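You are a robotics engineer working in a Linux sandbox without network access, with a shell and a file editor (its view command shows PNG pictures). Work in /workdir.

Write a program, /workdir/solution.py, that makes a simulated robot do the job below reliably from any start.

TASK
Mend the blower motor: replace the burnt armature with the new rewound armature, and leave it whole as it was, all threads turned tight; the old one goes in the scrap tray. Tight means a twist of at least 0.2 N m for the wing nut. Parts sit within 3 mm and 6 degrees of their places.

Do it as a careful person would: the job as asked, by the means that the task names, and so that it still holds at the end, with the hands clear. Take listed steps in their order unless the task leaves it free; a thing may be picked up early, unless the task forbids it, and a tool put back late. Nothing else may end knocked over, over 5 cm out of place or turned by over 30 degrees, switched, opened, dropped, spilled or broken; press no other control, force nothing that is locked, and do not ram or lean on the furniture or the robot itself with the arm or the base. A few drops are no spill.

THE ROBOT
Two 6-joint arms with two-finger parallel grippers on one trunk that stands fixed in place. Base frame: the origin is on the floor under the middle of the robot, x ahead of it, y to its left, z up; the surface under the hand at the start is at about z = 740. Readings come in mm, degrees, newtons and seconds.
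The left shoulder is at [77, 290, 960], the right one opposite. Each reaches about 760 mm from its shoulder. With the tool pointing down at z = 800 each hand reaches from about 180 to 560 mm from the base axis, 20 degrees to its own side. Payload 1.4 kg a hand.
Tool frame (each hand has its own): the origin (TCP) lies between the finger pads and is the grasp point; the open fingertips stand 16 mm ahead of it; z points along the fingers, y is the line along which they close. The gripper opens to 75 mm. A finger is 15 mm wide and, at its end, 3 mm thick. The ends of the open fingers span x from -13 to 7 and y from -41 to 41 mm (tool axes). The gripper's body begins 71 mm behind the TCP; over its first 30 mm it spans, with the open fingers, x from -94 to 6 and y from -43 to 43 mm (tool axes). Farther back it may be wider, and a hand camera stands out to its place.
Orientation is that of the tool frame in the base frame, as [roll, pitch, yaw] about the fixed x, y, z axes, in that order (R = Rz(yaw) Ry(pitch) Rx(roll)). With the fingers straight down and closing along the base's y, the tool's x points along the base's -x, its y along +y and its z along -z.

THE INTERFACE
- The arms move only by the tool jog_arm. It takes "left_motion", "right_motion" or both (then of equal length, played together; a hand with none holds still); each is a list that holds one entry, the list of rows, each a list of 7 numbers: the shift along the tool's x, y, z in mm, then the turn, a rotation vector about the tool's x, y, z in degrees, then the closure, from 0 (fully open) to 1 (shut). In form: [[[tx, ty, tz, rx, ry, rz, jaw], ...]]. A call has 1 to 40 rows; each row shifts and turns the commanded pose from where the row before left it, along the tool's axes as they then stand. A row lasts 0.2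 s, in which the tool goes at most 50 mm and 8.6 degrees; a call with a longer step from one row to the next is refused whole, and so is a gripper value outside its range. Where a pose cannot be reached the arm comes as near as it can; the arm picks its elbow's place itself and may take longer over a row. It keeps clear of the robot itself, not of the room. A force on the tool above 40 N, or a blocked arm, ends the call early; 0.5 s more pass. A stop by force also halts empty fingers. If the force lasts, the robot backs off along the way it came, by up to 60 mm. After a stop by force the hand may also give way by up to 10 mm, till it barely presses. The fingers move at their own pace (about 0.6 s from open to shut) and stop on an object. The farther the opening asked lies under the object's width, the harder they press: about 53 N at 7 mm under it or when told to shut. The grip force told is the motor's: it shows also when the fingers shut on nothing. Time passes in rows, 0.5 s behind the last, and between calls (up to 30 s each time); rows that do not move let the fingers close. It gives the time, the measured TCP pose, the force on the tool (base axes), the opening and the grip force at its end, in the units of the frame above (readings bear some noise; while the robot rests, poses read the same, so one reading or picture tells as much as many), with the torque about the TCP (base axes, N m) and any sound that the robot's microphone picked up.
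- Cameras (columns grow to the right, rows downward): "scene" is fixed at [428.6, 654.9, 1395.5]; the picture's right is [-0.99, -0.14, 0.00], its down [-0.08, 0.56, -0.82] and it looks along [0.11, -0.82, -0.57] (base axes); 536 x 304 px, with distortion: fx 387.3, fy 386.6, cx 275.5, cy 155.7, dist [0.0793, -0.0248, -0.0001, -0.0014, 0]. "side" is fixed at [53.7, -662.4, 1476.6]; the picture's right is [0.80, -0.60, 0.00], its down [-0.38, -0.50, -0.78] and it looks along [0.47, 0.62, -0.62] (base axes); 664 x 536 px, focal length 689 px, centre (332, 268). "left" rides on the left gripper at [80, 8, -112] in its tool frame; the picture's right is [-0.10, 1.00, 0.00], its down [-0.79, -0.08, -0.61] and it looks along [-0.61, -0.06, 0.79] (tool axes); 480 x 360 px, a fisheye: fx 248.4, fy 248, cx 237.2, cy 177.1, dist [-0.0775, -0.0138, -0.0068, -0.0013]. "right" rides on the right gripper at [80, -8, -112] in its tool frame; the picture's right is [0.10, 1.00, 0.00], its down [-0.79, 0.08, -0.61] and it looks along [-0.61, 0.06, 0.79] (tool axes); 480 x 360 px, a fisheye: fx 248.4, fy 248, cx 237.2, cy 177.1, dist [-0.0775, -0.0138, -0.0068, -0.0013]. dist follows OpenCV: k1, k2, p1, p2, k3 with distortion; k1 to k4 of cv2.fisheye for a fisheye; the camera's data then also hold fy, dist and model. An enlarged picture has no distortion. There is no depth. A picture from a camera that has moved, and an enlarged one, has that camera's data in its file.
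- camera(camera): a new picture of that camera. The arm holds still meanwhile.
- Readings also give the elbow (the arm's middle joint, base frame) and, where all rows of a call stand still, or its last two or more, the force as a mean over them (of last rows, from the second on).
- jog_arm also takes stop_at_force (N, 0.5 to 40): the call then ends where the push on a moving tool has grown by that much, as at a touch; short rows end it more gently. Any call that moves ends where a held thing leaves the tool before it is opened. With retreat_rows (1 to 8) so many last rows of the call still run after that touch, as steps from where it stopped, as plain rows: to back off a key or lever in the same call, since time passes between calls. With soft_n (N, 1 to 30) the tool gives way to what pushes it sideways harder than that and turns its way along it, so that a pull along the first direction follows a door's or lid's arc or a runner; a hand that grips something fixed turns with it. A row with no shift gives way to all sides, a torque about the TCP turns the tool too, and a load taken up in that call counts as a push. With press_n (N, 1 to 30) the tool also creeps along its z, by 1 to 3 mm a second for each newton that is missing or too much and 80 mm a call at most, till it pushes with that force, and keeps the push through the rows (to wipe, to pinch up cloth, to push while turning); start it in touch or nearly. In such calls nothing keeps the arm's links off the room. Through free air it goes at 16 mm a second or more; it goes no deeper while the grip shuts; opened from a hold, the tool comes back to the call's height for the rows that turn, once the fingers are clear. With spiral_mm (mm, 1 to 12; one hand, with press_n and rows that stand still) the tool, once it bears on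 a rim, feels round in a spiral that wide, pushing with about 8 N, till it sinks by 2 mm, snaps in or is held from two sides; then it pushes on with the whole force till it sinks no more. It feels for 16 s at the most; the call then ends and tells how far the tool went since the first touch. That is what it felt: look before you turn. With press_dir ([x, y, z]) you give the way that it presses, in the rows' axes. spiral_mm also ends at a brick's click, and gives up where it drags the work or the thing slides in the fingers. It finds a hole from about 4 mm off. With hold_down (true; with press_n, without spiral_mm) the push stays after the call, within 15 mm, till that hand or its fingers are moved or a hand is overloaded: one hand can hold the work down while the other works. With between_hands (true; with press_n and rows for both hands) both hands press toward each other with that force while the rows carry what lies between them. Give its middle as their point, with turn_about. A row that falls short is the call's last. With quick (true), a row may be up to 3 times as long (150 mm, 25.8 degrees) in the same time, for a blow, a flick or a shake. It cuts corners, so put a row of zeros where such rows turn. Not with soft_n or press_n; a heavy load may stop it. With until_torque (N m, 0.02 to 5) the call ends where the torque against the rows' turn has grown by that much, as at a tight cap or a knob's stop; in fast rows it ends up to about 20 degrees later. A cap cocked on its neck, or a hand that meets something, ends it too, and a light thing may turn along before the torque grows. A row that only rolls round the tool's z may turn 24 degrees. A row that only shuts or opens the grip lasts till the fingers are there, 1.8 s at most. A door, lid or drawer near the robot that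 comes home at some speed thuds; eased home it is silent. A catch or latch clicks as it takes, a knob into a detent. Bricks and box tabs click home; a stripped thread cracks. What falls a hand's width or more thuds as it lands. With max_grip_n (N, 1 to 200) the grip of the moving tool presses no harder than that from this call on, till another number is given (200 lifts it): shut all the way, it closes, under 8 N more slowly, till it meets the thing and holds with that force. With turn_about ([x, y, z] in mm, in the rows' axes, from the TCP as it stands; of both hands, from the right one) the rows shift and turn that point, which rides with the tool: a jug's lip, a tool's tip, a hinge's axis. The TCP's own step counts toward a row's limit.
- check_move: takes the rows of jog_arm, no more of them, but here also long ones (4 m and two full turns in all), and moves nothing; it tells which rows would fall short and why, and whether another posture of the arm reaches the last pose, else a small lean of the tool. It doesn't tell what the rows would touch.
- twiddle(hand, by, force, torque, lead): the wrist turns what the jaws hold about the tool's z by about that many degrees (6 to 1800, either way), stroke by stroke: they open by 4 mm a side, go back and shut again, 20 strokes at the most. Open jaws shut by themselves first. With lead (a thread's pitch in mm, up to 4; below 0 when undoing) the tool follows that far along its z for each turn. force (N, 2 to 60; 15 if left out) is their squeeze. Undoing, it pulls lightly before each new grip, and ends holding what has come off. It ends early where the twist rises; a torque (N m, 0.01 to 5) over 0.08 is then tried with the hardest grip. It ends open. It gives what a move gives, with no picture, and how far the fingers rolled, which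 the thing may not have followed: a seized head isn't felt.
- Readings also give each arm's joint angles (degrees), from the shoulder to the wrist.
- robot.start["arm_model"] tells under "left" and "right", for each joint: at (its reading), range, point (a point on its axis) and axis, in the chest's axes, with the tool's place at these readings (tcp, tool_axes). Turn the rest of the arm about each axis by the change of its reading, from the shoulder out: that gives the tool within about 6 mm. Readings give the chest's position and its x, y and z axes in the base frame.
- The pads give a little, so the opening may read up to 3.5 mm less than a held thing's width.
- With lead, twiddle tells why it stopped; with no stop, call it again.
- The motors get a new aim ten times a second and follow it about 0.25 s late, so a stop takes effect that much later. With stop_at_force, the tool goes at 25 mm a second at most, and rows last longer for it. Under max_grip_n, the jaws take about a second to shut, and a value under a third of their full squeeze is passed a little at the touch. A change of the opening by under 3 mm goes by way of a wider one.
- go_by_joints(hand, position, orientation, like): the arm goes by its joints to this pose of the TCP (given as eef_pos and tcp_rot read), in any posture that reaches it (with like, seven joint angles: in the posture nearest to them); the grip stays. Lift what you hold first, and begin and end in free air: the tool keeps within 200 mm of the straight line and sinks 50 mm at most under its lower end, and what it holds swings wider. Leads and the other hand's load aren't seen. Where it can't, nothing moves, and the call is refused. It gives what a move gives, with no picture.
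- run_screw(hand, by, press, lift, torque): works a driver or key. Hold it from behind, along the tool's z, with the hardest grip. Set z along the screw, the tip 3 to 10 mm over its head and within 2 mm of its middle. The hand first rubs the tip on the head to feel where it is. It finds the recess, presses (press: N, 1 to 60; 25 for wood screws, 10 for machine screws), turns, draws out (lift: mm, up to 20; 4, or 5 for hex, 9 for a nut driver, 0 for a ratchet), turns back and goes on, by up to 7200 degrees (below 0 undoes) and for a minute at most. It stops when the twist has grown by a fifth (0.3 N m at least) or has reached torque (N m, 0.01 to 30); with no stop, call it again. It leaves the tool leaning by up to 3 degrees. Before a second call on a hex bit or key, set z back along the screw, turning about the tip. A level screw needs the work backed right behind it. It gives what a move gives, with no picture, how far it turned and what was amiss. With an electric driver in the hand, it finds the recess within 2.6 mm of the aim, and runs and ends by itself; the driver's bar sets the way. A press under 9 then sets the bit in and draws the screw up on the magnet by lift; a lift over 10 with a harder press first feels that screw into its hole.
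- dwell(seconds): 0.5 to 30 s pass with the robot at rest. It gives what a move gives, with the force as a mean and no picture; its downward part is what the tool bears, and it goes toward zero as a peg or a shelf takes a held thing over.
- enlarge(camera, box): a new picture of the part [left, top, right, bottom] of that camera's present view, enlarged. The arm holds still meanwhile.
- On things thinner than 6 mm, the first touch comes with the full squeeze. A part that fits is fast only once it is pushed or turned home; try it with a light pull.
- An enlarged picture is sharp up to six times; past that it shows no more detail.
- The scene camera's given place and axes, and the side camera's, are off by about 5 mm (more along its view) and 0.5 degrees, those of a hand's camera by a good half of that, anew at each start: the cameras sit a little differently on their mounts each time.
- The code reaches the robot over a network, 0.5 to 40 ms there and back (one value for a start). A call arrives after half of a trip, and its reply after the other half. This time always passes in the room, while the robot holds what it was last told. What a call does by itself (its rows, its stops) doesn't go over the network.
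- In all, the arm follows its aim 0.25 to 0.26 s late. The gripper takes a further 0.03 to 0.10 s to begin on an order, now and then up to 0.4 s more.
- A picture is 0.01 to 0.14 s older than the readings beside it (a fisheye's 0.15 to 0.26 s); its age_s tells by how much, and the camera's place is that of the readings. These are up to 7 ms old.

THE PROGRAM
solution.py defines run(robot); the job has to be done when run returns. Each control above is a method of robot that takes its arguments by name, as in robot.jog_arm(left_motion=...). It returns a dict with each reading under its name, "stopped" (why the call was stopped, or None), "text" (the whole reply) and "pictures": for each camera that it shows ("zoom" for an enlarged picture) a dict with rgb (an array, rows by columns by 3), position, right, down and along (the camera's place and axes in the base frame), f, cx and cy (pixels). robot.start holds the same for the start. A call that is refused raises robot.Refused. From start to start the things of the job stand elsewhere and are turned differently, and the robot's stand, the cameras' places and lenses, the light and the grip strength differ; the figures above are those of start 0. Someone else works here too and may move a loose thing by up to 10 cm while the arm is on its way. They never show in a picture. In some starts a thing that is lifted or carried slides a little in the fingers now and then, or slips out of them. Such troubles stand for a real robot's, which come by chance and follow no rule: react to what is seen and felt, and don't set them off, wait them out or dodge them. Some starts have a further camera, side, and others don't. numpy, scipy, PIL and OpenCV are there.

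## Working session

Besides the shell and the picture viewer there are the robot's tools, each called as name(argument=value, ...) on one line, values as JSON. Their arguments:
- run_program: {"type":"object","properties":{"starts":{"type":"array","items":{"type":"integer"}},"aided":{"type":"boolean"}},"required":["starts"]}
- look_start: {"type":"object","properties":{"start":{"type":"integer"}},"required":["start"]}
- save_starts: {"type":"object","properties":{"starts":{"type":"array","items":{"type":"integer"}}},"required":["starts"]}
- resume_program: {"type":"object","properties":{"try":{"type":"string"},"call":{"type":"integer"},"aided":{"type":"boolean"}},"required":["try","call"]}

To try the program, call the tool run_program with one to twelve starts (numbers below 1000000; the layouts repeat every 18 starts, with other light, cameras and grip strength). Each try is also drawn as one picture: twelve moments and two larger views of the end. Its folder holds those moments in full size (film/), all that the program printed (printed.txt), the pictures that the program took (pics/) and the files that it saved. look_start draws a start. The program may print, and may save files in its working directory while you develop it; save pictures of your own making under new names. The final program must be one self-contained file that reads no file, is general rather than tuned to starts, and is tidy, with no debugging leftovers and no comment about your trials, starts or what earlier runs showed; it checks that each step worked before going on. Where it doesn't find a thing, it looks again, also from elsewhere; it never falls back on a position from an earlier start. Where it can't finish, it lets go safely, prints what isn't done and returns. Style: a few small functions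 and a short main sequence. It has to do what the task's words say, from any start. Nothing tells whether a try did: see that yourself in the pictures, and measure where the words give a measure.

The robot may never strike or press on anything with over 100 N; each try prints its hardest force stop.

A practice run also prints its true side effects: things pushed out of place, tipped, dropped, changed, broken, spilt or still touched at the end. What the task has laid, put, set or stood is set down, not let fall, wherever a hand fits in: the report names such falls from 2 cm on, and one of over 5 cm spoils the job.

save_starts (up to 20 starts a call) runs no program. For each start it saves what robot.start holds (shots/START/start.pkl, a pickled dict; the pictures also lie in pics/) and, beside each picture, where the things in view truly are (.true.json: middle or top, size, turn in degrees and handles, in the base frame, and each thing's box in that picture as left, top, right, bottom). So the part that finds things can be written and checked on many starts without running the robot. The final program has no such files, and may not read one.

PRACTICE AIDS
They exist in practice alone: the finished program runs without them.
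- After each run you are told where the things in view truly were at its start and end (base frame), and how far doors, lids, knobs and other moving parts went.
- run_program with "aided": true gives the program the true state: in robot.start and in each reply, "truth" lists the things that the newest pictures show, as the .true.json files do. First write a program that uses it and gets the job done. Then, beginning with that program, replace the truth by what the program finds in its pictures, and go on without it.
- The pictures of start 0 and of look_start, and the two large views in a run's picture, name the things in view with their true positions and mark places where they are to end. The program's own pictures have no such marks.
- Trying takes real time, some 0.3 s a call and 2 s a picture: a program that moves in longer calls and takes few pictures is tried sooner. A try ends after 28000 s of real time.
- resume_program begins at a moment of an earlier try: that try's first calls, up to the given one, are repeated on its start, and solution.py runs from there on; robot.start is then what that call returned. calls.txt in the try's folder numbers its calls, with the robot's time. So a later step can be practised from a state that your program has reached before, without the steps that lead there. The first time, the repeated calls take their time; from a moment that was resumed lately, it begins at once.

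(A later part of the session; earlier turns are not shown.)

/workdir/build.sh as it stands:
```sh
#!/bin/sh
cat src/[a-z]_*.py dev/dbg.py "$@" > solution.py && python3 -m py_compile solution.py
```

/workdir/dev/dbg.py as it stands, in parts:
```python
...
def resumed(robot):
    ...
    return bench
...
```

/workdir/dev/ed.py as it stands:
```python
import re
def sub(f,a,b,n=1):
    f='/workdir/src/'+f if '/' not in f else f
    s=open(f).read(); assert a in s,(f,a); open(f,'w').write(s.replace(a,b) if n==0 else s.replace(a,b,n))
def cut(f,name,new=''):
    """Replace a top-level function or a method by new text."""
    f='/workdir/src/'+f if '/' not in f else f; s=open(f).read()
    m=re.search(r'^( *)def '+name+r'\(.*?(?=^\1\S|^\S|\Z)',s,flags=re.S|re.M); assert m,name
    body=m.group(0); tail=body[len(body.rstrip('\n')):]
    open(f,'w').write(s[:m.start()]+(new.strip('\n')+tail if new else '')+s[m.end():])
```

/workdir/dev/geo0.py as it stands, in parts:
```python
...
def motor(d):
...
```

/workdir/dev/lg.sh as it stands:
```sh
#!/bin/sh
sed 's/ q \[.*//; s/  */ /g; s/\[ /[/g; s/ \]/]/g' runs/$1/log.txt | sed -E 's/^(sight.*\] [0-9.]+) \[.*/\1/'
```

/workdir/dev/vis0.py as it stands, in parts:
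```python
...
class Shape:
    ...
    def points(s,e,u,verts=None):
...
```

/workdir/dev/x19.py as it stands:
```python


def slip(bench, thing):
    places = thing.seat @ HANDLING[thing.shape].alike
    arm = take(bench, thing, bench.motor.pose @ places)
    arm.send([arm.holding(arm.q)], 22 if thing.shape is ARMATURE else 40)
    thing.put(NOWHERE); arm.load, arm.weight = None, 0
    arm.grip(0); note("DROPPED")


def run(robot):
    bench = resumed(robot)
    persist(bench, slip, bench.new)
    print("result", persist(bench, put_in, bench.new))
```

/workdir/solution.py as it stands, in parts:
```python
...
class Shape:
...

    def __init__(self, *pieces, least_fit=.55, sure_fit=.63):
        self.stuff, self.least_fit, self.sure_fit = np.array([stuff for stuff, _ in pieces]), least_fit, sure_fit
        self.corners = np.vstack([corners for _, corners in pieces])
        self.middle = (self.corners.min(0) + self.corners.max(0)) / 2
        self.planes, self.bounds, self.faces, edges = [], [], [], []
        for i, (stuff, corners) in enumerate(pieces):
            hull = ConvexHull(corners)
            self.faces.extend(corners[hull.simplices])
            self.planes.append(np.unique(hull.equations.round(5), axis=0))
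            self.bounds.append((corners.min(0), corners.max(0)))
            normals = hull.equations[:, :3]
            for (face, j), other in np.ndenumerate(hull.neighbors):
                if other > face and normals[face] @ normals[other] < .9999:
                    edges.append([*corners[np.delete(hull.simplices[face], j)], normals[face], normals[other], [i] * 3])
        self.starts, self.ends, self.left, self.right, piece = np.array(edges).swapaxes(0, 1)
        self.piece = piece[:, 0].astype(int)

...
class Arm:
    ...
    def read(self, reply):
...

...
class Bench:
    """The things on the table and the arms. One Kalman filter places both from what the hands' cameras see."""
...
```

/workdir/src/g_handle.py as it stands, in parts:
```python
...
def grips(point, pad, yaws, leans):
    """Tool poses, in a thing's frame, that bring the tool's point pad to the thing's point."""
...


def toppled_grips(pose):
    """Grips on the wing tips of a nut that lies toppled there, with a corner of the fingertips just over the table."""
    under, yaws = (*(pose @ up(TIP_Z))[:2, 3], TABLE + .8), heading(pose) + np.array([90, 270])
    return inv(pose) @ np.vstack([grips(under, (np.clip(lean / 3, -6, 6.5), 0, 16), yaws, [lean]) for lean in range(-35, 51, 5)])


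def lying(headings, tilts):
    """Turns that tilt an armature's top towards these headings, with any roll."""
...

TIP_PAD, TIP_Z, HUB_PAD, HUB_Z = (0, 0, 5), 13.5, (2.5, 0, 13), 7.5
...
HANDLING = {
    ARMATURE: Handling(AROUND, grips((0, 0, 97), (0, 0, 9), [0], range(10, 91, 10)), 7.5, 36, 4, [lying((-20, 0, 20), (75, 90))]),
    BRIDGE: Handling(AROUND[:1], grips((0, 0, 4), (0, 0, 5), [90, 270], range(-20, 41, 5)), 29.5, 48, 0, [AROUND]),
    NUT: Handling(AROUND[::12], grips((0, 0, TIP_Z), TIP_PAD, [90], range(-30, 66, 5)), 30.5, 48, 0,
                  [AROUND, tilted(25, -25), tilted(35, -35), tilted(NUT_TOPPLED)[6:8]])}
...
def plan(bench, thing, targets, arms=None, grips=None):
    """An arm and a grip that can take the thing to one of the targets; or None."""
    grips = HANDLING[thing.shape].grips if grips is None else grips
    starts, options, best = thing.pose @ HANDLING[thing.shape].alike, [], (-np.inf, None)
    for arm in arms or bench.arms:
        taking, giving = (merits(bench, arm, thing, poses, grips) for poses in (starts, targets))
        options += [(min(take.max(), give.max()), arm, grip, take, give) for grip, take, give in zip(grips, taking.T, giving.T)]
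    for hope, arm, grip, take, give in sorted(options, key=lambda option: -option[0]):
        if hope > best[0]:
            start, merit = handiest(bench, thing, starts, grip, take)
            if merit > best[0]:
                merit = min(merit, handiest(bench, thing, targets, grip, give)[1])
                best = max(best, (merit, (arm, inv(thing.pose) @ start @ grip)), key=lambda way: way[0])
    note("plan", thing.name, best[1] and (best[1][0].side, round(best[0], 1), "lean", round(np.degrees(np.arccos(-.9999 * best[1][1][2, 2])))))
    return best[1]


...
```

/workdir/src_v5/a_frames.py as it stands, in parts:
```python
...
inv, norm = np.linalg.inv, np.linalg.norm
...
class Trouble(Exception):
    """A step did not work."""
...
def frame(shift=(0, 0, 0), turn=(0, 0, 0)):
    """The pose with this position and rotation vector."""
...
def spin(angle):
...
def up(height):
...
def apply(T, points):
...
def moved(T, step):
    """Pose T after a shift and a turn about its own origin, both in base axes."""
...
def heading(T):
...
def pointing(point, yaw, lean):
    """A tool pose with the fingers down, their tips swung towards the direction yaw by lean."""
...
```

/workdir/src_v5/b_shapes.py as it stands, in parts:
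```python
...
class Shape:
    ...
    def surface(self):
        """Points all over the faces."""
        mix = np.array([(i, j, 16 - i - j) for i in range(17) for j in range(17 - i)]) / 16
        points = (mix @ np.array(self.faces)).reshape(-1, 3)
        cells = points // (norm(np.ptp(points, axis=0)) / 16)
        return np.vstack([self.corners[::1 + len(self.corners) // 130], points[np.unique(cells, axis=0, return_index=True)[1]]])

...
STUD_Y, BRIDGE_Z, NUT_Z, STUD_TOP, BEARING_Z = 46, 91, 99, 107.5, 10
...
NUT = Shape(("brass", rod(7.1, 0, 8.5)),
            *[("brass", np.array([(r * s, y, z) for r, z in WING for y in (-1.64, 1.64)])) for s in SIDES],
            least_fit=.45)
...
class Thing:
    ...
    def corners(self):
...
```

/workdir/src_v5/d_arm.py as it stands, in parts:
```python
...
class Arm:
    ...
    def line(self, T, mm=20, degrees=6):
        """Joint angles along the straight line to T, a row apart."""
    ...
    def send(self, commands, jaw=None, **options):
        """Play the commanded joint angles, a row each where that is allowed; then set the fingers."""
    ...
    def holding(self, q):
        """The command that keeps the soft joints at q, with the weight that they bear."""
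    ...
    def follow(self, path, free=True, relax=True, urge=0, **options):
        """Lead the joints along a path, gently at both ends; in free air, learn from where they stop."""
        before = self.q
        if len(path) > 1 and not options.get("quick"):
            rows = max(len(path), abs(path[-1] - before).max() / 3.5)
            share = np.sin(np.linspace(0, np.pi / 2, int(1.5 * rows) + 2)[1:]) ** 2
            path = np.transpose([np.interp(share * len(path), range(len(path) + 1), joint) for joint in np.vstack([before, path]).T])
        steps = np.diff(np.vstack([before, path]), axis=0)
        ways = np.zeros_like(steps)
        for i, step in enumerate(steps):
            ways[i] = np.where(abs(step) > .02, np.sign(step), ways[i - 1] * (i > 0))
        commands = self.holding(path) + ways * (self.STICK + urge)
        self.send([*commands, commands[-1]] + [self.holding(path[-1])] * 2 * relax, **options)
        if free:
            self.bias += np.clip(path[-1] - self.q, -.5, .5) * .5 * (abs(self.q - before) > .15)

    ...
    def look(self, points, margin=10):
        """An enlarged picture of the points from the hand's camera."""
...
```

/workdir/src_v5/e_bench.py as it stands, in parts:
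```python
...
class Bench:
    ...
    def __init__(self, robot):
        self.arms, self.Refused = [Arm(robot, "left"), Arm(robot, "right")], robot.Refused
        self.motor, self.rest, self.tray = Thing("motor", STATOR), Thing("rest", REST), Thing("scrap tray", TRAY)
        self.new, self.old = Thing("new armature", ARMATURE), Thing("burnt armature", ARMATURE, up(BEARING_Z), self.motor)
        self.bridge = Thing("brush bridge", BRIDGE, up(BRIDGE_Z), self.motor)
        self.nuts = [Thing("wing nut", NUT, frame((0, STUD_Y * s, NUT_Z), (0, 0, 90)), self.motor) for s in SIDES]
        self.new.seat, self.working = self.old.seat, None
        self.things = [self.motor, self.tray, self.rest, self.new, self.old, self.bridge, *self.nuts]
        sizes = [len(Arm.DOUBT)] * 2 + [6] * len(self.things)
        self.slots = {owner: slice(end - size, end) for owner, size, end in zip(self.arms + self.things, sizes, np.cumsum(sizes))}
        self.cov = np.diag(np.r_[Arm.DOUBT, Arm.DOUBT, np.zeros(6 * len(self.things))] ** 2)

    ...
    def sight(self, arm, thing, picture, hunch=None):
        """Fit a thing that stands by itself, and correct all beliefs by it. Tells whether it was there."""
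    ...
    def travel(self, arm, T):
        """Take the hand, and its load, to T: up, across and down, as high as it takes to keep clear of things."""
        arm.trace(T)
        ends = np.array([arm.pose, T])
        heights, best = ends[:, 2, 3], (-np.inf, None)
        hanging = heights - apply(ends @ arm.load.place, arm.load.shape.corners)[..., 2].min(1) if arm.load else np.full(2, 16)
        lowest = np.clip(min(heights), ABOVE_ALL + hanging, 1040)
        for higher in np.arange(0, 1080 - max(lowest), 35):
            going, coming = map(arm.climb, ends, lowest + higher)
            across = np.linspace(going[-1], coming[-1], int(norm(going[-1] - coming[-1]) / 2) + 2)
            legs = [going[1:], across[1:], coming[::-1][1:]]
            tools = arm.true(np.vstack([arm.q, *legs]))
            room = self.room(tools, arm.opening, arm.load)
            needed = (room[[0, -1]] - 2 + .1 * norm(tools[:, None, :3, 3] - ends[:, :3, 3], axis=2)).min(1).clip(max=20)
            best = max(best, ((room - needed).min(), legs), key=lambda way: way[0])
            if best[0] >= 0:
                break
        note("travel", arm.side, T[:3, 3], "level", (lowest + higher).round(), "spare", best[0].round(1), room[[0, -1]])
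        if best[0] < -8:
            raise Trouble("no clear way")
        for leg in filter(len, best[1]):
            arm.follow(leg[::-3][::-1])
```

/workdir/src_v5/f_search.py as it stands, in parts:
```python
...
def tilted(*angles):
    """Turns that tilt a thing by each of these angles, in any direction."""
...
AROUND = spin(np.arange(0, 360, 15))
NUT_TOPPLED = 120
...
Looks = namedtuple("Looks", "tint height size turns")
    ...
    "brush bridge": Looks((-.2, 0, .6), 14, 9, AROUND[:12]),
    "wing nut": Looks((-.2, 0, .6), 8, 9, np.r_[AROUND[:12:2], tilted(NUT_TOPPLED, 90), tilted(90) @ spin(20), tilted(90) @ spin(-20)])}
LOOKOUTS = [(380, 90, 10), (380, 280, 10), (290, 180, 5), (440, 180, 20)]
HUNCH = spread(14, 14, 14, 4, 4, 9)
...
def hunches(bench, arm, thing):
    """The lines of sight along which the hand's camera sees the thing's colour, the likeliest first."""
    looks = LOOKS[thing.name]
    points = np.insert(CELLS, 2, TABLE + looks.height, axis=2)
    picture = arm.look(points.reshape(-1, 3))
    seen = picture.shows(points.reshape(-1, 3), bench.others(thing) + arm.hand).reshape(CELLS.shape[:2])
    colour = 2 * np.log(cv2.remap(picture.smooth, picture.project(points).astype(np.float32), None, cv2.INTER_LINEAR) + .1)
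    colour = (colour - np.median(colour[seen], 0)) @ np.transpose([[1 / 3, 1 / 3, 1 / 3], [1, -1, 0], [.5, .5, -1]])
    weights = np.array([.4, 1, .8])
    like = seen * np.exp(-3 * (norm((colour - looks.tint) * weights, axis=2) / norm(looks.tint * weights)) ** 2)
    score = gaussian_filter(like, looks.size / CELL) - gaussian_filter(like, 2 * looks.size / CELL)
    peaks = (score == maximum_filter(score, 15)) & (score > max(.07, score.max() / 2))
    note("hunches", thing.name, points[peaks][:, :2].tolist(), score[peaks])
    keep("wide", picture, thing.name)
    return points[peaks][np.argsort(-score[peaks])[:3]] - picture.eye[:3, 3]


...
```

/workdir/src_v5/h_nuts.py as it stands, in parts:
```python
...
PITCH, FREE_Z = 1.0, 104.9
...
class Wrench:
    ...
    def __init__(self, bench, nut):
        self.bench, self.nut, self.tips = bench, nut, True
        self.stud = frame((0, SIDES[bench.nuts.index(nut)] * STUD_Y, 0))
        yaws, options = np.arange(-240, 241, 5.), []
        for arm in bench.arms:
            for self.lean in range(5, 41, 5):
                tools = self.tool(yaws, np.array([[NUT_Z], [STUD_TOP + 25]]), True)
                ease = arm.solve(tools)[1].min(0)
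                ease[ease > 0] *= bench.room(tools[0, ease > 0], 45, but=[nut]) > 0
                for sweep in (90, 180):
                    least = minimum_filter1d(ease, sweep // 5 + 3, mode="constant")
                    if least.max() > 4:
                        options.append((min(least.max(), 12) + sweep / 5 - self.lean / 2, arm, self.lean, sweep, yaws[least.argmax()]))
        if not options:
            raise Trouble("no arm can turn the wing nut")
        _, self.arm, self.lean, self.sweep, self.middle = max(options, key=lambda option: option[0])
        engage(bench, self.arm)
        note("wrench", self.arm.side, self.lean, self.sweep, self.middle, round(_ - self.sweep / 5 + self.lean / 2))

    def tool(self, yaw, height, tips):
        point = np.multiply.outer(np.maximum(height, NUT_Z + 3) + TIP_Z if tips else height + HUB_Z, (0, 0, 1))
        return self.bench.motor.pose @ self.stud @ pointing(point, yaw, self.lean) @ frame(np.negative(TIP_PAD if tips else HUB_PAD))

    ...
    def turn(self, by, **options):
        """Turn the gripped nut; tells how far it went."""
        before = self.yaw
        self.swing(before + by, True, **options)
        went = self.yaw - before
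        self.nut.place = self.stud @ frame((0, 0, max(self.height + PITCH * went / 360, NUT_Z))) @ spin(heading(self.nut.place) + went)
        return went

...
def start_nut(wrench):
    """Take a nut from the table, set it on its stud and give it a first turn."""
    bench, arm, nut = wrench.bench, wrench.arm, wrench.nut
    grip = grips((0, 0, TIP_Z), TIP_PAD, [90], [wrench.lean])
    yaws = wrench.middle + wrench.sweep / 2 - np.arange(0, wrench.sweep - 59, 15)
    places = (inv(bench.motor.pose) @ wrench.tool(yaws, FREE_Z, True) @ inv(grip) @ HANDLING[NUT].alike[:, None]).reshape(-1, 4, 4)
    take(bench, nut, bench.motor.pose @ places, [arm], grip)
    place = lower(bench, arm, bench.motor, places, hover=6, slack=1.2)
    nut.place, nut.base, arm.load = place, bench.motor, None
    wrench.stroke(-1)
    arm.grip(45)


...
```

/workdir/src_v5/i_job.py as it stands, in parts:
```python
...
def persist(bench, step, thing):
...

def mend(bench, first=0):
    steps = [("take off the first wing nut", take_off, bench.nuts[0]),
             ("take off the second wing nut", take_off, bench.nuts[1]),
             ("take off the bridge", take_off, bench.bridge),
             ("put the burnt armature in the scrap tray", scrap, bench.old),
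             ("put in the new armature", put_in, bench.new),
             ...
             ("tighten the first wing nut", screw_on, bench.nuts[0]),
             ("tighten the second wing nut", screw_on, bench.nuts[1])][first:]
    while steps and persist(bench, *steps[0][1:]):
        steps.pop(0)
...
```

```bash
cd /workdir; sh dev/lg.sh 046_start70 | sed -n '15,200p' | grep -v "^sight \(motor\|scrap\|rest\|brush\|wing\)" | cut -c1-200 | head -60
```

```text
DROPPED
travel left [380. 90. 990.] level [891. 891.] spare 20.0 [40. 40.]
refine new armature [-0.06 0.05 -2.72 -5.23 -8.79 -0.07] 0.16 place [0. 0. 13. 0. 0. 0.]
hunches new armature [[344, 156]] [0.16]
 turns [(0, 0.71), (17, 0.43), (5, 0.38), (16, 0.38), (11, 0.37)] in view True 26
sight new armature [2.65 3.38 -1.45 -0.5 -0.67 3.99] 0.68
sight new armature [2.65 1.6 -0.51 -0.12 -0.05 2.07] 0.66
found new armature [352.47 166.1 795.46] [-0. 0. 1.] 6.0
plan new armature ('left', np.float64(30.7), 'lean', 10)
travel left [342.96 165.38 889.97] level [891. 891.] spare 2.0 [25. 6.99]
sight new armature [2.73 -1.67 0.04 -0.4 0.12 0.13] 0.57
sight new armature [0.01 -0.35 0.92 0.06 0.15 0.26] 0.57
#319 592s at grip at [352.06 166.25 845.92] [0.76 0.17 0.26 -0.1 -0.14 0.16] F [0.0, -0.3, -0.2] M [0.01, 0.01, -0.01] o 36.1 0.1
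#320 593s shut at [351.76 166.65 846.03] [0.46 0.58 0.37 -0.05 -0.02 0.25] F [-0.7, -0.6, 1.3] M [0.03, 0.04, 0.03] o 7.5 50.6
#321 596s lifted at [351.85 167.05 866.28] [0.09 0.4 0.25 -0.03 0.05 0.09] F [0.1, 0.0, -4.9] M [0.04, 0.01, -0.02] o 7.5 51.1
refine new armature [-0.66 0.33 0.49 -0.62 0.4 0.44] 0.62 place [18.8 -1.11 104.05 -0.35 -169.53 -0.76]
lower new armature tool z [0.18 0.01 -0.98] y [-0.01 1. 0.] axis [0.01 0. 1.]
travel left [450.99 269.9 921.11] level [981. 981.] spare 1.0 [24.58 16.96]
refine new armature [-0.39 0.09 -3.41 -0.11 0.01 0.08] 0.71 place [19.81 -1.2 107.33 -0.48 -169.52 -0.91]
 aim [1.12 -1.95 61.82 -0.89 -0.42 0.17]
refine new armature [0.37 0.18 -0.46 -0.37 -0.04 0.56] 0.7 place [19.45 -1.72 107.85 -1.36 -169.55 -1.38]
 aim [1.48 0.84 38.22 -0.37 -0.21 0.61]
#334 617s hover at [450.42 269.66 897.8] [-0.58 0.09 37.8 0.03 0.23 -0.02] F [1.1, 0.5, -3.5] M [0.0, 0.04, -0.01] o 7.5 50.8
#335 621s down at [453.09 268.87 856.82] [2.08 -0.7 -3.19 -0.34 -0.17 0.1] F [0.6, -0.5, -1.0] M [-0.04, 0.05, -0.02] o 7.5 50.2
#336 622s opened at [453.19 269.28 856.82] F [-1.6, 0.7, -0.7] M [-0.02, 0.0, 0.0] o 35.5 0.1
refine new armature [0.33 0.21 0.61 -0.07 -0.17 0.45] 0.7 place [0.33 0.2 10.61 -0.07 -0.17 0.45]
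```

```bash
cd /workdir; export PYTHONPATH=$PYTHONPATH:dev; python3 - <<'E'
from ed import *
sub('/workdir/dev/x19.py','''    arm.send([arm.holding(arm.q)], 22''','''    arm.follow(arm.line(moved(arm.pose, np.array([0, 0, -10, 30, 0, 0.]))))
    arm.send([arm.holding(arm.q)], 22''')
E
./build.sh dev/blob.py dev/x19.py
```

```text
(no output)
```

resume_program(try="044_start70", call=270)

```text
start 70: the program ran to its end; ended at 649 s after 81 calls; force stops 0; side effects: none; picture: runs/047_start70/film.png
truly, at the start (base frame, mm): rewound armature middle [349.0, 164.0, 796.0], turned -117.0 degrees; brush bridge middle [447.0, 270.0, 831.0], turned -90.0 degrees; wing nut middle [447.0, 316.0, 848.0], turned -90.0 degrees; wing nut middle [447.0, 224.0, 848.0], turned -90.0 degrees; burnt armature middle [447.0, 270.0, 806.0], turned -90.0 degrees; scrap top [465.0, -150.0, 744.0], turned -90.0 degrees; scrap tray middle [465.0, -150.0, 755.0], turned -90.0 degrees; leaflet middle [640.0, 191.0, 873.0], turned -95.0 degrees
truly, at the end (base frame, mm): rewound armature middle [447.0, 270.0, 806.0], turned -93.0 degrees; brush bridge middle [409.0, 493.0, 756.0], turned -10.0 degrees; wing nut middle [348.0, 412.0, 749.0], turned -75.0 degrees; wing nut middle [325.0, 350.0, 749.0], turned -75.0 degrees; burnt armature middle [467.0, -125.0, 767.0], turned -31.0 degrees; scrap top [465.0, -150.0, 744.0], turned -90.0 degrees; leaflet middle [640.0, 191.0, 873.0], turned -95.0 degrees; scrap tray middle [465.0, -150.0, 755.0], turned -90.0 degrees
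result True
```

```bash
cd /workdir; sh dev/lg.sh 047_start70 | sed -n '15,200p' | grep -v "^sight \(motor\|scrap\|rest\|brush\|wing\)" | cut -c1-200 | head -60
```

```text
refine new armature [0.55 0.34 0.16 0.13 0.64 -0.14] 0.6 place [18.62 -0.03 105.1 0.46 -169.41 0.07]
DROPPED
travel left [380. 90. 990.] level [891. 891.] spare 20.0 [40. 40.]
refine new armature [-0.36 0.53 -1.85 -4.06 -9.21 -0.02] 0.2 place [0. 0. 13. 0. 0. 0.]
hunches new armature [[372, 140]] [0.08]
 turns [(2, 0.69), (1, 0.67), (14, 0.64), (13, 0.64), (12, 0.61)] in view True 12
sight new armature [-1.61 -10.29 -5.25 2.59 -0.4 -0.04] 0.68
sight new armature [-3.73 -0.58 -0.1 0.11 -0.91 -0.04] 0.67
found new armature [378.65 142.65 759.74] [0.1 -0.99 -0.04] 6.0
plan new armature ('left', np.float64(23.1), 'lean', 60)
travel left [373.18 71.49 801.75] level [891. 891.] spare 2.0 [25. 15.76]
sight new armature [-0.08 2.6 2.4 -0.51 3.24 -0.39] 0.73
sight new armature [0.29 -0.29 0.68 -0.21 0.8 0.05] 0.73
#323 600s at grip at [380.86 96.88 765.08] [0.57 0.17 -0.27 0.21 -0.1 -0.09] F [0.2, -0.3, 1.1] M [-0.08, 0.0, -0.03] o 36.1 0.2
#324 601s shut at [380.76 96.79 764.97] [0.47 0.08 -0.37 0.27 -0.2 -0.18] F [0.3, -1.4, -0.7] M [0.07, 0.08, 0.0] o 7.5 50.8
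#325 604s lifted at [379.79 101.37 784.3] [-0.98 4.58 -0.67 1.49 0.59 -0.33] F [-0.3, 0.9, -2.2] M [-0.17, 0.0, 0.03] o 7.5 51.1
refine new armature [-0.17 0.96 -1.11 -16.44 -0.78 -4.36] 0.68 place [63.77 -0.3 80.87 -85.97 -113.5 34.01]
lower new armature tool z [0.65 -0.17 -0.74] y [0.24 0.97 -0.01] axis [0.01 0.01 1.]
travel left [443.31 272.38 918.02] level [958. 1013.] spare 0.9 [1.69 16.95]
refine new armature [2.65 -0.44 -0.64 -2.5 -13.13 0.06] 0.57 place [41.82 1.23 95.66 -93.24 -123.96 25.69]
 aim [2.05 4.2 64.44 -2.57 -12.32 -0.01]
refine new armature [-7.5 1.79 -2.06 -2.56 -9.55 -0.03] 0.69 place [32.51 0.81 99.47 -98.44 -131.08 17.95]
 aim [-7.29 2.5 36.42 -2.34 -9.55 -0.22]
#346 640s hover at [448.99 271.39 891.56] [0.3 0.43 36.62 0.31 -0.05 -0.14] F [0.1, 0.0, -4.2] M [0.02, 0.02, 0.0] o 7.5 50.9
#347 644s down at [450.6 271.35 850.57] [1.91 0.39 -4.37 0.16 -0.14 -0.2] F [0.8, -0.6, 0.9] M [0.06, 0.13, 0.0] o 7.5 51.3
#348 645s opened at [450.6 271.73 850.57] F [-1.6, 0.3, 0.2] M [0.03, 0.02, 0.03] o 35.5 0.0
refine new armature [0.27 -0.11 0.18 0.14 -0.17 -0.37] 0.75 place [0.27 -0.12 10.18 0.04 -0.23 59.63]
```

```bash
cd /workdir; export PYTHONPATH=$PYTHONPATH:dev; python3 - <<'E'
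from ed import *
sub('f_search.py','max(.07, score.max() / 2)','max(.05, score.max() / 2)')
E
cat > dev/x20.py <<'E'


def run(robot):
    global lower
    bench = resumed(robot)
    real = lower
    def failing(bench, arm, base, places, hover=0, **k):
        if hover: raise Trouble("test")
        return real(bench, arm, base, places, hover, **k)
    lower = failing
    mend(bench, 4)
    lower = real
    print("result", persist(bench, put_in, bench.new))
E
./build.sh dev/blob.py dev/x20.py
```

```text
(no output)
```

resume_program(try="044_start70", call=270)

```text
start 70: the program ran to its end; ended at 612 s after 88 calls; force stops 0; side effects: none; picture: runs/048_start70/film.png
truly, at the start (base frame, mm): rewound armature middle [349.0, 164.0, 796.0], turned -117.0 degrees; brush bridge middle [447.0, 270.0, 831.0], turned -90.0 degrees; wing nut middle [447.0, 316.0, 848.0], turned -90.0 degrees; wing nut middle [447.0, 224.0, 848.0], turned -90.0 degrees; burnt armature middle [447.0, 270.0, 806.0], turned -90.0 degrees; scrap top [465.0, -150.0, 744.0], turned -90.0 degrees; scrap tray middle [465.0, -150.0, 755.0], turned -90.0 degrees; leaflet middle [640.0, 191.0, 873.0], turned -95.0 degrees
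truly, at the end (base frame, mm): rewound armature middle [447.0, 270.0, 806.0], turned -116.0 degrees; brush bridge middle [409.0, 493.0, 756.0], turned -10.0 degrees; wing nut middle [348.0, 412.0, 749.0], turned -75.0 degrees; wing nut middle [325.0, 350.0, 749.0], turned -75.0 degrees; burnt armature middle [467.0, -125.0, 767.0], turned -31.0 degrees; scrap top [465.0, -150.0, 744.0], turned -90.0 degrees; leaflet middle [640.0, 191.0, 873.0], turned -95.0 degrees; scrap tray middle [465.0, -150.0, 755.0], turned -90.0 degrees
Trouble: test.
Trouble: test.
Trouble: test.
Trouble: test.
Trouble: test.
Trouble: test.
Not done: put in the new armature; put the bridge back; tighten the first wing nut; tighten the second wing nut.
Trouble: no way to set the new armature aside.
Trouble: no way to set the new armature aside.
Trouble: no way to set the new armature aside.
result True
```

```bash
cd /workdir; sh dev/lg.sh 048_start70 | sed -n '15,300p' | grep -v "^sight \(motor\|scrap\|rest\|brush\|wing\)\|DUMP\|travel left .380. 90" | cut -c1-200 | head -70
```

```text
refine new armature [-0.47 0.94 1.01 -0.75 0.17 0.81] 0.59 place [18.73 -1.32 103.96 -0.86 -169.74 -0.9]
TROUBLE 293 test
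TROUBLE 302 test
TROUBLE 310 test
TROUBLE 318 test
TROUBLE 326 test
TROUBLE 334 test
TROUBLE 334 no way to set the new armature aside
TROUBLE 334 no way to set the new armature aside
TROUBLE 334 no way to set the new armature aside
lower new armature tool z [0.17 0.01 -0.99] y [0. 1. 0.01] axis [0.01 0.01 1.]
travel left [451.22 269.95 920.99] level [981. 981.] spare 0.9 [40. 16.92]
refine new armature [0.26 0.04 -0.24 0.09 0.53 0.1] 0.71 place [19.48 -1.12 104.06 -1. -169.21 -0.74]
 aim [-0.57 1.3 66.5 0.18 0.78 0.21]
refine new armature [0.19 -0.03 -0.21 -0.02 0.01 -0.02] 0.7 place [19.34 -1.18 104.3 -0.97 -169.2 -0.77]
 aim [0.13 -0.52 36.28 -0.07 0.29 -0.35]
#353 602s hover at [450.87 269.39 892.71] [0.13 -0.52 36.28 -0.07 0.29 -0.35] F [0.1, 0.9, -4.6] M [-0.02, -0.03, -0.02] o 7.4 51.1
#354 606s down at [452.31 269.84 853.28] [1.57 -0.07 -3.15 -0.1 0.12 0.1] F [-0.3, 0.3, 0.5] M [-0.01, 0.04, 0.02] o 7.4 50.7
#355 608s opened at [452.52 269.94 853.58] F [-2.5, 0.2, -0.2] M [-0.01, -0.04, 0.01] o 36.4 0.0
refine new armature [0.17 0.14 0.52 -0.17 -0.37 0.78] 0.68 place [0.17 0.14 10.53 -0.18 -0.37 0.77]
```

```bash
cd /workdir; export PYTHONPATH=$PYTHONPATH:dev; python3 - <<'E'
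from ed import *
sub('g_handle.py','''7.5, 36, 4, [lying((-20, 0, 20), (75, 90))]),''','''7.5, 36, 4,
                       [AROUND, lying((-20, 0, 20), (75, 90)), lying(range(0, 360, 45), (60, 90))]),''')
E
./build.sh dev/blob.py dev/x20.py
```

```text
(no output)
```

resume_program(try="044_start70", call=270)

```text
start 70: the program ran to its end; ended at 670 s after 122 calls; force stops 0; side effects: none; picture: runs/049_start70/film.png
truly, at the start (base frame, mm): rewound armature middle [349.0, 164.0, 796.0], turned -117.0 degrees; brush bridge middle [447.0, 270.0, 831.0], turned -90.0 degrees; wing nut middle [447.0, 316.0, 848.0], turned -90.0 degrees; wing nut middle [447.0, 224.0, 848.0], turned -90.0 degrees; burnt armature middle [447.0, 270.0, 806.0], turned -90.0 degrees; scrap top [465.0, -150.0, 744.0], turned -90.0 degrees; scrap tray middle [465.0, -150.0, 755.0], turned -90.0 degrees; leaflet middle [640.0, 191.0, 873.0], turned -95.0 degrees
truly, at the end (base frame, mm): rewound armature middle [447.0, 270.0, 806.0], turned -111.0 degrees; brush bridge middle [409.0, 493.0, 756.0], turned -10.0 degrees; wing nut middle [348.0, 412.0, 749.0], turned -75.0 degrees; wing nut middle [325.0, 350.0, 749.0], turned -75.0 degrees; burnt armature middle [467.0, -125.0, 767.0], turned -31.0 degrees; scrap top [465.0, -150.0, 744.0], turned -90.0 degrees; leaflet middle [640.0, 191.0, 873.0], turned -95.0 degrees; scrap tray middle [465.0, -150.0, 755.0], turned -90.0 degrees
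Trouble: test.
Trouble: test.
Trouble: test.
Trouble: test.
Trouble: test.
Trouble: test.
Not done: put in the new armature; put the bridge back; tighten the first wing nut; tighten the second wing nut.
result True
```

```bash
cd /workdir; sh dev/lg.sh 049_start70 | sed -n '15,300p' | grep -v "^sight \(motor\|scrap\|rest\|brush\|wing\)\|DUMP\|travel left .380. 90\|test" | cut -c1-200 | head -40
```

```text
refine new armature [0.54 0.51 -0.71 -0.05 0.64 0.05] 0.63 place [19.42 -0.08 105.37 -0.13 -169.28 0.14]
lower new armature tool z [0.19 -0. -0.98] y [0. 1. -0.] axis [-0. 0. 1.]
travel left [329.49 -0.7 867.14] level [982. 982.] spare 4.0 [40. 24.]
refine new armature [0.82 -0.03 -0.9 0.47 0.14 -0.16] 0.68 place [19.06 0.78 106.36 0.17 -169.14 0.81]
 aim [1.51 -3.05 19.58 0.41 -0.17 -0.66]
#342 593s down at [329.53 -2.99 847.29] [0.95 -2.34 -0.75 0.04 -0.16 -0.17] F [-0.4, -0.4, 1.5] M [0.08, 0.05, -0.03] o 7.4 50.5
#343 594s opened at [329.25 -3.29 847.59] F [-0.7, 0.0, -0.5] M [0.0, 0.01, -0.01] o 36.4 0.1
sight new armature [0.38 -2.34 0.04 -0.11 0.04 -4.3] 0.57
travel left [270. 300. 1020.] level [891. 891.] spare 2.0 [6.33 25.]
sight new armature [0.13 0.33 -0.09 -0.35 0.46 -0.45] 0.64
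plan new armature ('left', np.float64(30.8), 'lean', 10)
travel left [320.8 -2.5 890.17] level [891. 891.] spare 2.0 [25. 6.99]
sight new armature [1.49 0.18 -1.44 -0.1 0.06 0.93] 0.55
sight new armature [0.12 -0.16 0.55 0.08 0.08 -0.25] 0.53
#367 627s at grip at [328.63 -3.42 846.39] [0.1 -0.28 0.61 0.05 -0.15 0.3] F [-2.5, 3.7, -0.1] M [0.03, -0.04, 0.02] o 36.4 0.2
#368 628s shut at [328.13 -3.35 846.5] [-0.4 -0.21 0.72 0.11 -0.12 0.23] F [-1.6, 0.6, -0.3] M [-0.05, 0.01, 0.01] o 7.4 51.2
#369 631s lifted at [326.34 -0.44 865.29] [-1.79 2.91 -1.2 0.31 0.36 0.04] F [-1.3, 2.5, -5.9] M [-0.01, -0.02, -0.03] o 7.4 51.6
refine new armature [1.6 -0.49 -1.74 0.36 1.25 -0.63] 0.62 place [17.79 0.14 106.86 1.29 -168.62 0.16]
lower new armature tool z [0.19 -0. -0.98] y [-0.02 1. -0.01] axis [0.01 0.01 1.]
travel left [447.56 270.68 923.67] level [983. 983.] spare 0.9 [21.05 16.95]
refine new armature [-2.72 0.04 2.68 -0.57 -0.8 0.45] 0.72 place [18.47 -0.86 103.95 0.55 -169.42 -0.64]
 aim [-2.02 2.89 70.11 -0.64 -0.76 0.36]
refine new armature [-0.39 0.07 0.34 -0.24 -0.21 0.41] 0.77 place [18.42 -1.24 103.6 -0.09 -169.62 -0.95]
 aim [0.83 1.42 36.84 -0.17 -0.17 0.19]
#387 661s hover at [450.55 271.64 892.15] [-0.07 1.09 36.53 -0.05 0. -0.04] F [-0.7, -0.8, -3.8] M [-0.02, 0.03, 0.01] o 7.4 50.6
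#388 665s down at [452.72 270.12 852.6] [2.11 -0.43 -3.02 -0.35 -0.01 -0.13] F [0.6, -0.2, 0.7] M [-0.03, 0.07, -0.04] o 7.4 51.0
#389 667s opened at [453.8 270.74 853.59] F [-2.5, 0.6, -0.4] M [0.0, -0.01, 0.0] o 36.4 0.1
refine new armature [-0.01 0.36 0.84 -0.04 -0.06 1.24] 0.63 place [-0.01 0.35 10.84 -0.05 -0.07 1.24]
```

```bash
cd /workdir; export PYTHONPATH=$PYTHONPATH:dev; grep -n "note(\|snap(\|state(\|dump(\|keep(" src/*.py | cut -c1-110; cat dev/all.sh; cat dev/x16.py
```

```text
src/d_arm.py:122:                state(self, "STOPPED " + str(stopped))
src/d_arm.py:169:                self.steady or note("  sway", self.q - before)
src/e_bench.py:56:        note("sight", thing.name, step, round(score, 2), np.sqrt(np.diag(doubt)))
src/e_bench.py:58:            snap("miss", picture, self.others(), arm.hand)
src/e_bench.py:78:        note("refine", thing.name, step, round(score, 2), "place", gap(np.eye(4), thing.plac
src/e_bench.py:79:        snap("refine", picture, self.others(), arm.hand)
src/e_bench.py:88:        note("mount", arm.side, step, score)
src/e_bench.py:124:        note("travel", arm.side, T[:3, 3], "level", (lowest + higher).round(), "spare", bes
src/f_search.py:74:    note("hunches", thing.name, points[peaks][:, :2].tolist(), score[peaks])
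src/f_search.py:75:    keep("wide", picture, thing.name)
src/f_search.py:99:        note("  turns", [(int(i), round(float(fits[i][0]), 2)) for i in np.argsort([-f[0] f
src/f_search.py:102:        snap("spot", picture, bench.others(), arm.hand)
src/f_search.py:104:            note("found", thing.name, thing.middle, thing.pose[:3, 2], heading(thing.pose)
src/g_handle.py:78:    note("plan", thing.name, best[1] and (best[1][0].side, round(best[0], 1), "lean", round
src/g_handle.py:107:    state(arm, "lifted", top)
src/g_handle.py:126:    state(arm, "at grip", tool())
src/g_handle.py:128:    state(arm, "shut", tool())
src/g_handle.py:146:    note("lower", thing.name, "tool z", (target @ inv(thing.place))[:3, 2], "y", (target @
src/g_handle.py:154:        note("  aim", gap(tool(0), arm.pose))
src/g_handle.py:164:            state(arm, "hover", tool(0))
src/g_handle.py:166:        state(arm, "down", tool(0))
src/g_handle.py:176:    state(arm, "opened")
src/h_nuts.py:29:        note("wrench", self.arm.side, self.lean, self.sweep, self.middle, round(_ - self.swee
src/h_nuts.py:79:            state(arm, f"bad grasp {yaw:.0f} {self.tips} z {self.height:.2f}", tool)
src/h_nuts.py:99:        state(arm, "pull", before)
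src/h_nuts.py:145:        note("twists", np.array(twists), round(wrench.height, 2))
src/i_job.py:63:        note("TROUBLE", len(CALLS), trouble)
src/i_job.py:64:        dump(bench, f"trouble{len(CALLS)}.pkl")
src/i_job.py:90:        dump(bench, f"step{8 - len(steps)}.pkl")
#!/bin/sh
export PYTHONPATH=$PYTHONPATH:dev OMP_NUM_THREADS=1 OPENBLAS_NUM_THREADS=1
python3 dev/dry.py dev/x16.py 0 1 2 3 4 5 6 7 8 > /tmp/dryA.txt 2>&1 &
python3 dev/dry.py dev/x16.py 9 10 11 12 13 14 15 16 17 > /tmp/dryB.txt 2>&1
wait; cat /tmp/dryA.txt /tmp/dryB.txt > /tmp/dry.txt

def run(robot):
    mend(Bench(Spy(robot)))
```

```bash
cd /workdir; export PYTHONPATH=$PYTHONPATH:dev; python3 - <<'E'
from ed import *
sub('i_job.py','def mend(bench, first=0):','def mend(bench, first=0):')
E
cat > dev/final.py <<'E'
"""Build the final solution.py from src: no debugging lines."""
import glob,re,ast,collections
s=''.join(open(f).read() for f in sorted(glob.glob('/workdir/src/[a-z]_*.py')))
s=re.sub(r'^ *(self\.steady or )?(note|snap|state|dump|keep)\(.*\n','',s,flags=re.M)
assert 'def mend(bench, first=0):\n' in s and '])][first:]' in s
s=s.replace('def mend(bench, first=0):\n','def run(robot):\n    bench = Bench(robot)\n').replace('])][first:]','])]')
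open('/workdir/solution.py','w').write(s)
t=ast.parse(s); used=collections.Counter(n.id for n in ast.walk(t) if isinstance(n,ast.Name) and isinstance(n.ctx,ast.Load))
used.update(n.attr for n in ast.walk(t) if isinstance(n,ast.Attribute) and isinstance(n.ctx,ast.Load))
defs={n.name for n in ast.walk(t) if isinstance(n,(ast.FunctionDef,ast.ClassDef))}|{n.id for n in ast.walk(t) if isinstance(n,ast.Name) and isinstance(n.ctx,ast.Store)}|{n.attr for n in ast.walk(t) if isinstance(n,ast.Attribute) and isinstance(n.ctx,ast.Store)}|{a.asname or a.name for n in ast.walk(t) if isinstance(n,(ast.Import,ast.ImportFrom)) for a in n.names}
print('unused',[d for d in defs if not used[d] and d not in('run','__init__','_')])
import builtins
args={a.arg for n in ast.walk(t) if isinstance(n,ast.arguments) for a in n.args+n.kwonlyargs+[x for x in (n.vararg,n.kwarg) if x]}|{n.name for n in ast.walk(t) if isinstance(n,ast.ExceptHandler)}
print('undefined',{n.id for n in ast.walk(t) if isinstance(n,ast.Name)}-defs-args-set(dir(builtins)))
for f in ast.walk(t):
    if isinstance(f,ast.FunctionDef):
        load={n.id for n in ast.walk(f) if isinstance(n,ast.Name) and isinstance(n.ctx,ast.Load)}
        dead=({n.id for n in ast.walk(f) if isinstance(n,ast.Name) and isinstance(n.ctx,ast.Store)}|{a.arg for a in f.args.args})-load-{'_','self'}
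        if dead: print('dead in',f.name,dead)
L=s.split('\n'); print(len(L),'lines; over 125:',[(i+1,len(l)) for i,l in enumerate(L) if len(l)>125])
E
python3 dev/final.py; head -12 solution.py
```

```text
unused []
undefined set()
1240 lines; over 125: [(112, 128), (466, 133), (537, 130), (620, 127), (665, 136), (799, 129), (856, 128), (1023, 135), (1031, 133), (1086, 135), (1122, 131)]
from collections import namedtuple
from functools import cache, cached_property

import cv2
import numpy as np
from scipy.ndimage import gaussian_filter, maximum_filter, minimum_filter1d
from scipy.spatial import ConvexHull
from scipy.spatial.transform import Rotation

inv, norm = np.linalg.inv, np.linalg.norm
TABLE = 740.0
```

```bash
cd /workdir; export PYTHONPATH=$PYTHONPATH:dev; python3 - <<'E'
from ed import *
s=open('/workdir/src/a_frames.py').read()
open('/workdir/src/a_frames.py','w').write('''"""Mend the blower motor: wing nuts and bridge off, armatures swapped, bridge on, wing nuts tight.

Every part is a solid whose edges are fitted to the pictures of the hands' cameras. The same fits correct the arms'
readings, so each grip and each insertion is aimed by sight. A step that fails is begun again after a fresh look.
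"""
'''+s)
sub('b_shapes.py','''        return np.vstack([self.corners[::1 + len(self.corners) // 130], points[np.unique(cells, axis=0, return_index=True)[1]]])''',
'''        sparse = points[np.unique(cells, axis=0, return_index=True)[1]]
        return np.vstack([self.corners[::1 + len(self.corners) // 130], sparse])''')
sub('d_arm.py','''            path = np.transpose([np.interp(share * len(path), range(len(path) + 1), joint) for joint in np.vstack([before, path]).T])''',
'''            joints = np.vstack([before, path]).T
            path = np.transpose([np.interp(share * len(path), range(len(path) + 1), joint) for joint in joints])''')
sub('e_bench.py','''        self.slots = {owner: slice(end - size, end) for owner, size, end in zip(self.arms + self.things, sizes, np.cumsum(sizes))}''',
'''        ends = np.cumsum(sizes)
        self.slots = {owner: slice(end - size, end) for owner, size, end in zip(self.arms + self.things, sizes, ends)}''')
sub('e_bench.py','''        hanging = heights - apply(ends @ arm.load.place, arm.load.shape.corners)[..., 2].min(1) if arm.load else np.full(2, 16)
''','''        hanging = np.full(2, 16)
        if arm.load:
            hanging = heights - apply(ends @ arm.load.place, arm.load.shape.corners)[..., 2].min(1)
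''')
sub('f_search.py','''Looks((-.2, 0, .6), 8, 9, np.r_[AROUND[:12:2], tilted(NUT_TOPPLED, 90), tilted(90) @ spin(20), tilted(90) @ spin(-20)])}''',
'''Looks((-.2, 0, .6), 8, 9,
                      np.r_[AROUND[:12:2], tilted(NUT_TOPPLED, 90), tilted(90) @ spin(20), tilted(90) @ spin(-20)])}''')
sub('g_handle.py','''    return inv(pose) @ np.vstack([grips(under, (np.clip(lean / 3, -6, 6.5), 0, 16), yaws, [lean]) for lean in range(-35, 51, 5)])''',
'''    tools = [grips(under, (np.clip(lean / 3, -6, 6.5), 0, 16), yaws, [lean]) for lean in range(-35, 51, 5)]
    return inv(pose) @ np.vstack(tools)''')
sub('g_handle.py','''        options += [(min(take.max(), give.max()), arm, grip, take, give) for grip, take, give in zip(grips, taking.T, giving.T)]''',
'''        options += [(min(take.max(), give.max()), arm, grip, take, give)
                    for grip, take, give in zip(grips, taking.T, giving.T)]''')
sub('h_nuts.py','''                        options.append((min(least.max(), 12) + sweep / 5 - self.lean / 2, arm, self.lean, sweep, yaws[least.argmax()]))''',
'''                        merit = min(least.max(), 12) + sweep / 5 - self.lean / 2
                        options.append((merit, arm, self.lean, sweep, yaws[least.argmax()]))''')
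sub('h_nuts.py','''        return self.bench.motor.pose @ self.stud @ pointing(point, yaw, self.lean) @ frame(np.negative(TIP_PAD if tips else HUB_PAD))''',
'''        pad = TIP_PAD if tips else HUB_PAD
        return self.bench.motor.pose @ self.stud @ pointing(point, yaw, self.lean) @ frame(np.negative(pad))''')
sub('h_nuts.py','''        self.nut.place = self.stud @ frame((0, 0, max(self.height + PITCH * went / 360, NUT_Z))) @ spin(heading(self.nut.place) + went)''',
'''        height = max(self.height + PITCH * went / 360, NUT_Z)
        self.nut.place = self.stud @ up(height) @ spin(heading(self.nut.place) + went)''')
sub('h_nuts.py','''    places = (inv(bench.motor.pose) @ wrench.tool(yaws, FREE_Z, True) @ inv(grip) @ HANDLING[NUT].alike[:, None]).reshape(-1, 4, 4)''',
'''    on_stud = inv(bench.motor.pose) @ wrench.tool(yaws, FREE_Z, True) @ inv(grip)
    places = np.vstack(on_stud @ HANDLING[NUT].alike[:, None])''')
E
python3 dev/final.py; V=plan,wrench,TROUBLE,lower,travel sh dev/all.sh; python3 dev/drysum.py | tail -22 | cut -c1-200
```

```text
unused []
undefined set()
1257 lines; over 125: []

0: >(368,109)l24 >(329,70)l11 bruL20/26 >(388,210)l20 burR40/27 >(525,-311)l39 newL40/27 bruL20/26 winL25/29 winL10/31  124  436  37190 17 
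1: >(408,170)l20 >(349,200)l11 bruL20/20 >(352,90)l20 burL20/24 >(547,-161)l62 newL20/30 bruL20/20 winL20/30 winL10/25  109  430  36305 16 
2: >(368,109)l24 >(329,70)l11 bruL20/26 >(388,210)l20 burR40/27 >(525,-389)l39 newL20/30 bruL20/26 winL25/29 winL10/31  124  435  37095 16 
3: >(330,300)l0 >(390,310)l0 bruL1/27 >(330,40)l0 burL50/25 >(474,-212)l38 newL20/30 bruL1/27 winL5/31 winL5/31  103  349  33020 15 
4: >(368,109)l24 >(329,70)l11 bruL20/26 >(388,210)l20 burR40/27 >(525,-389)l39 newL40/27 bruL20/26 winL25/29 winL10/31  124  436  37240 16 
5: >(369,210)l11 >(330,170)l0 bruL5/27 >(330,310)l0 burR50/25 >(537,-281)l26 newL10/31 bruL5/27 winL10/31 winL5/30  118  354  33780 15 
6: >(369,210)l11 >(330,170)l0 bruL5/27 >(390,310)l0 burR50/25 >(537,-281)l26 newL20/30 bruL5/27 winL10/31 winL5/30  118  354  33900 14 
7: >(369,160)l14 >(330,120)l0 bruL15/27 >(391,260)l14 burR40/26 >(525,-339)l39 newR40/26 bruL15/27 winL15/30 winL5/27  123  435  37055 15 
8: >(370,310)l0 >(330,270)l0 bruL1/27 >(390,410)l0 burL40/27 >(525,-111)l39 newL40/27 bruL1/27 winL5/31 winL5/31  103  352  33605 14 
9: >(369,160)l14 >(330,120)l0 bruL15/27 >(391,260)l14 burR40/26 >(525,-339)l39 newL40/27 bruL15/27 winL15/30 winL5/27  124  434  36910 17 
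10: >(370,260)l0 >(370,330)l0 bruL1/27 >(390,430)l0 burL40/26 >(511,-160)l39 newL10/31 bruL1/27 winL5/28 winL5/31  103  348  33245 15 
11: >(330,400)l0 >(390,410)l0 bruL1/27 >(330,140)l0 burL40/27 >(475,-111)l39 newL30/29 bruL1/27 winL5/31 winL5/31  103  348  33145 15 
12: >(370,260)l0 >(330,220)l0 bruL1/27 >(390,360)l0 burL40/26 >(511,-160)l39 newL30/29 bruL1/27 winL5/28 winL5/31  103  348  33215 15 
13: >(370,260)l0 >(330,220)l0 bruL1/27 >(390,360)l0 burL40/26 >(511,-160)l39 newL10/31 bruL1/27 winL5/28 winL5/31  103  348  33165 14 
14: >(389,260)l14 >(330,250)l0 bruL15/27 >(411,360)l14 burR40/26 >(525,-261)l39 newL20/30 bruL15/27 winL15/30 winL5/27  124  434  37160 16 
15: >(330,310)l0 >(390,310)l0 bruL1/27 >(350,410)l0 burR40/25 >(487,-283)l39 newL10/31 bruL1/27 winL5/31 winL5/31  118  353  33915 15 
16: >(330,400)l0 >(390,410)l0 bruL1/27 >(330,510)l0 burL40/27 >(475,-111)l39 newL10/31 bruL1/27 winL5/31 winL5/31  103  348  33355 15 
17: >(369,210)l11 >(330,170)l0 bruL5/27 >(390,310)l0 burR50/25 >(537,-281)l26 newL30/29 bruL5/27 winL10/31 winL5/30  118  354  33930 15 
```

```bash
cd /workdir; ./build.sh dev/x16.py && echo built; rm -rf src_v5; cp -r src src_v5
```

```text
built
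```

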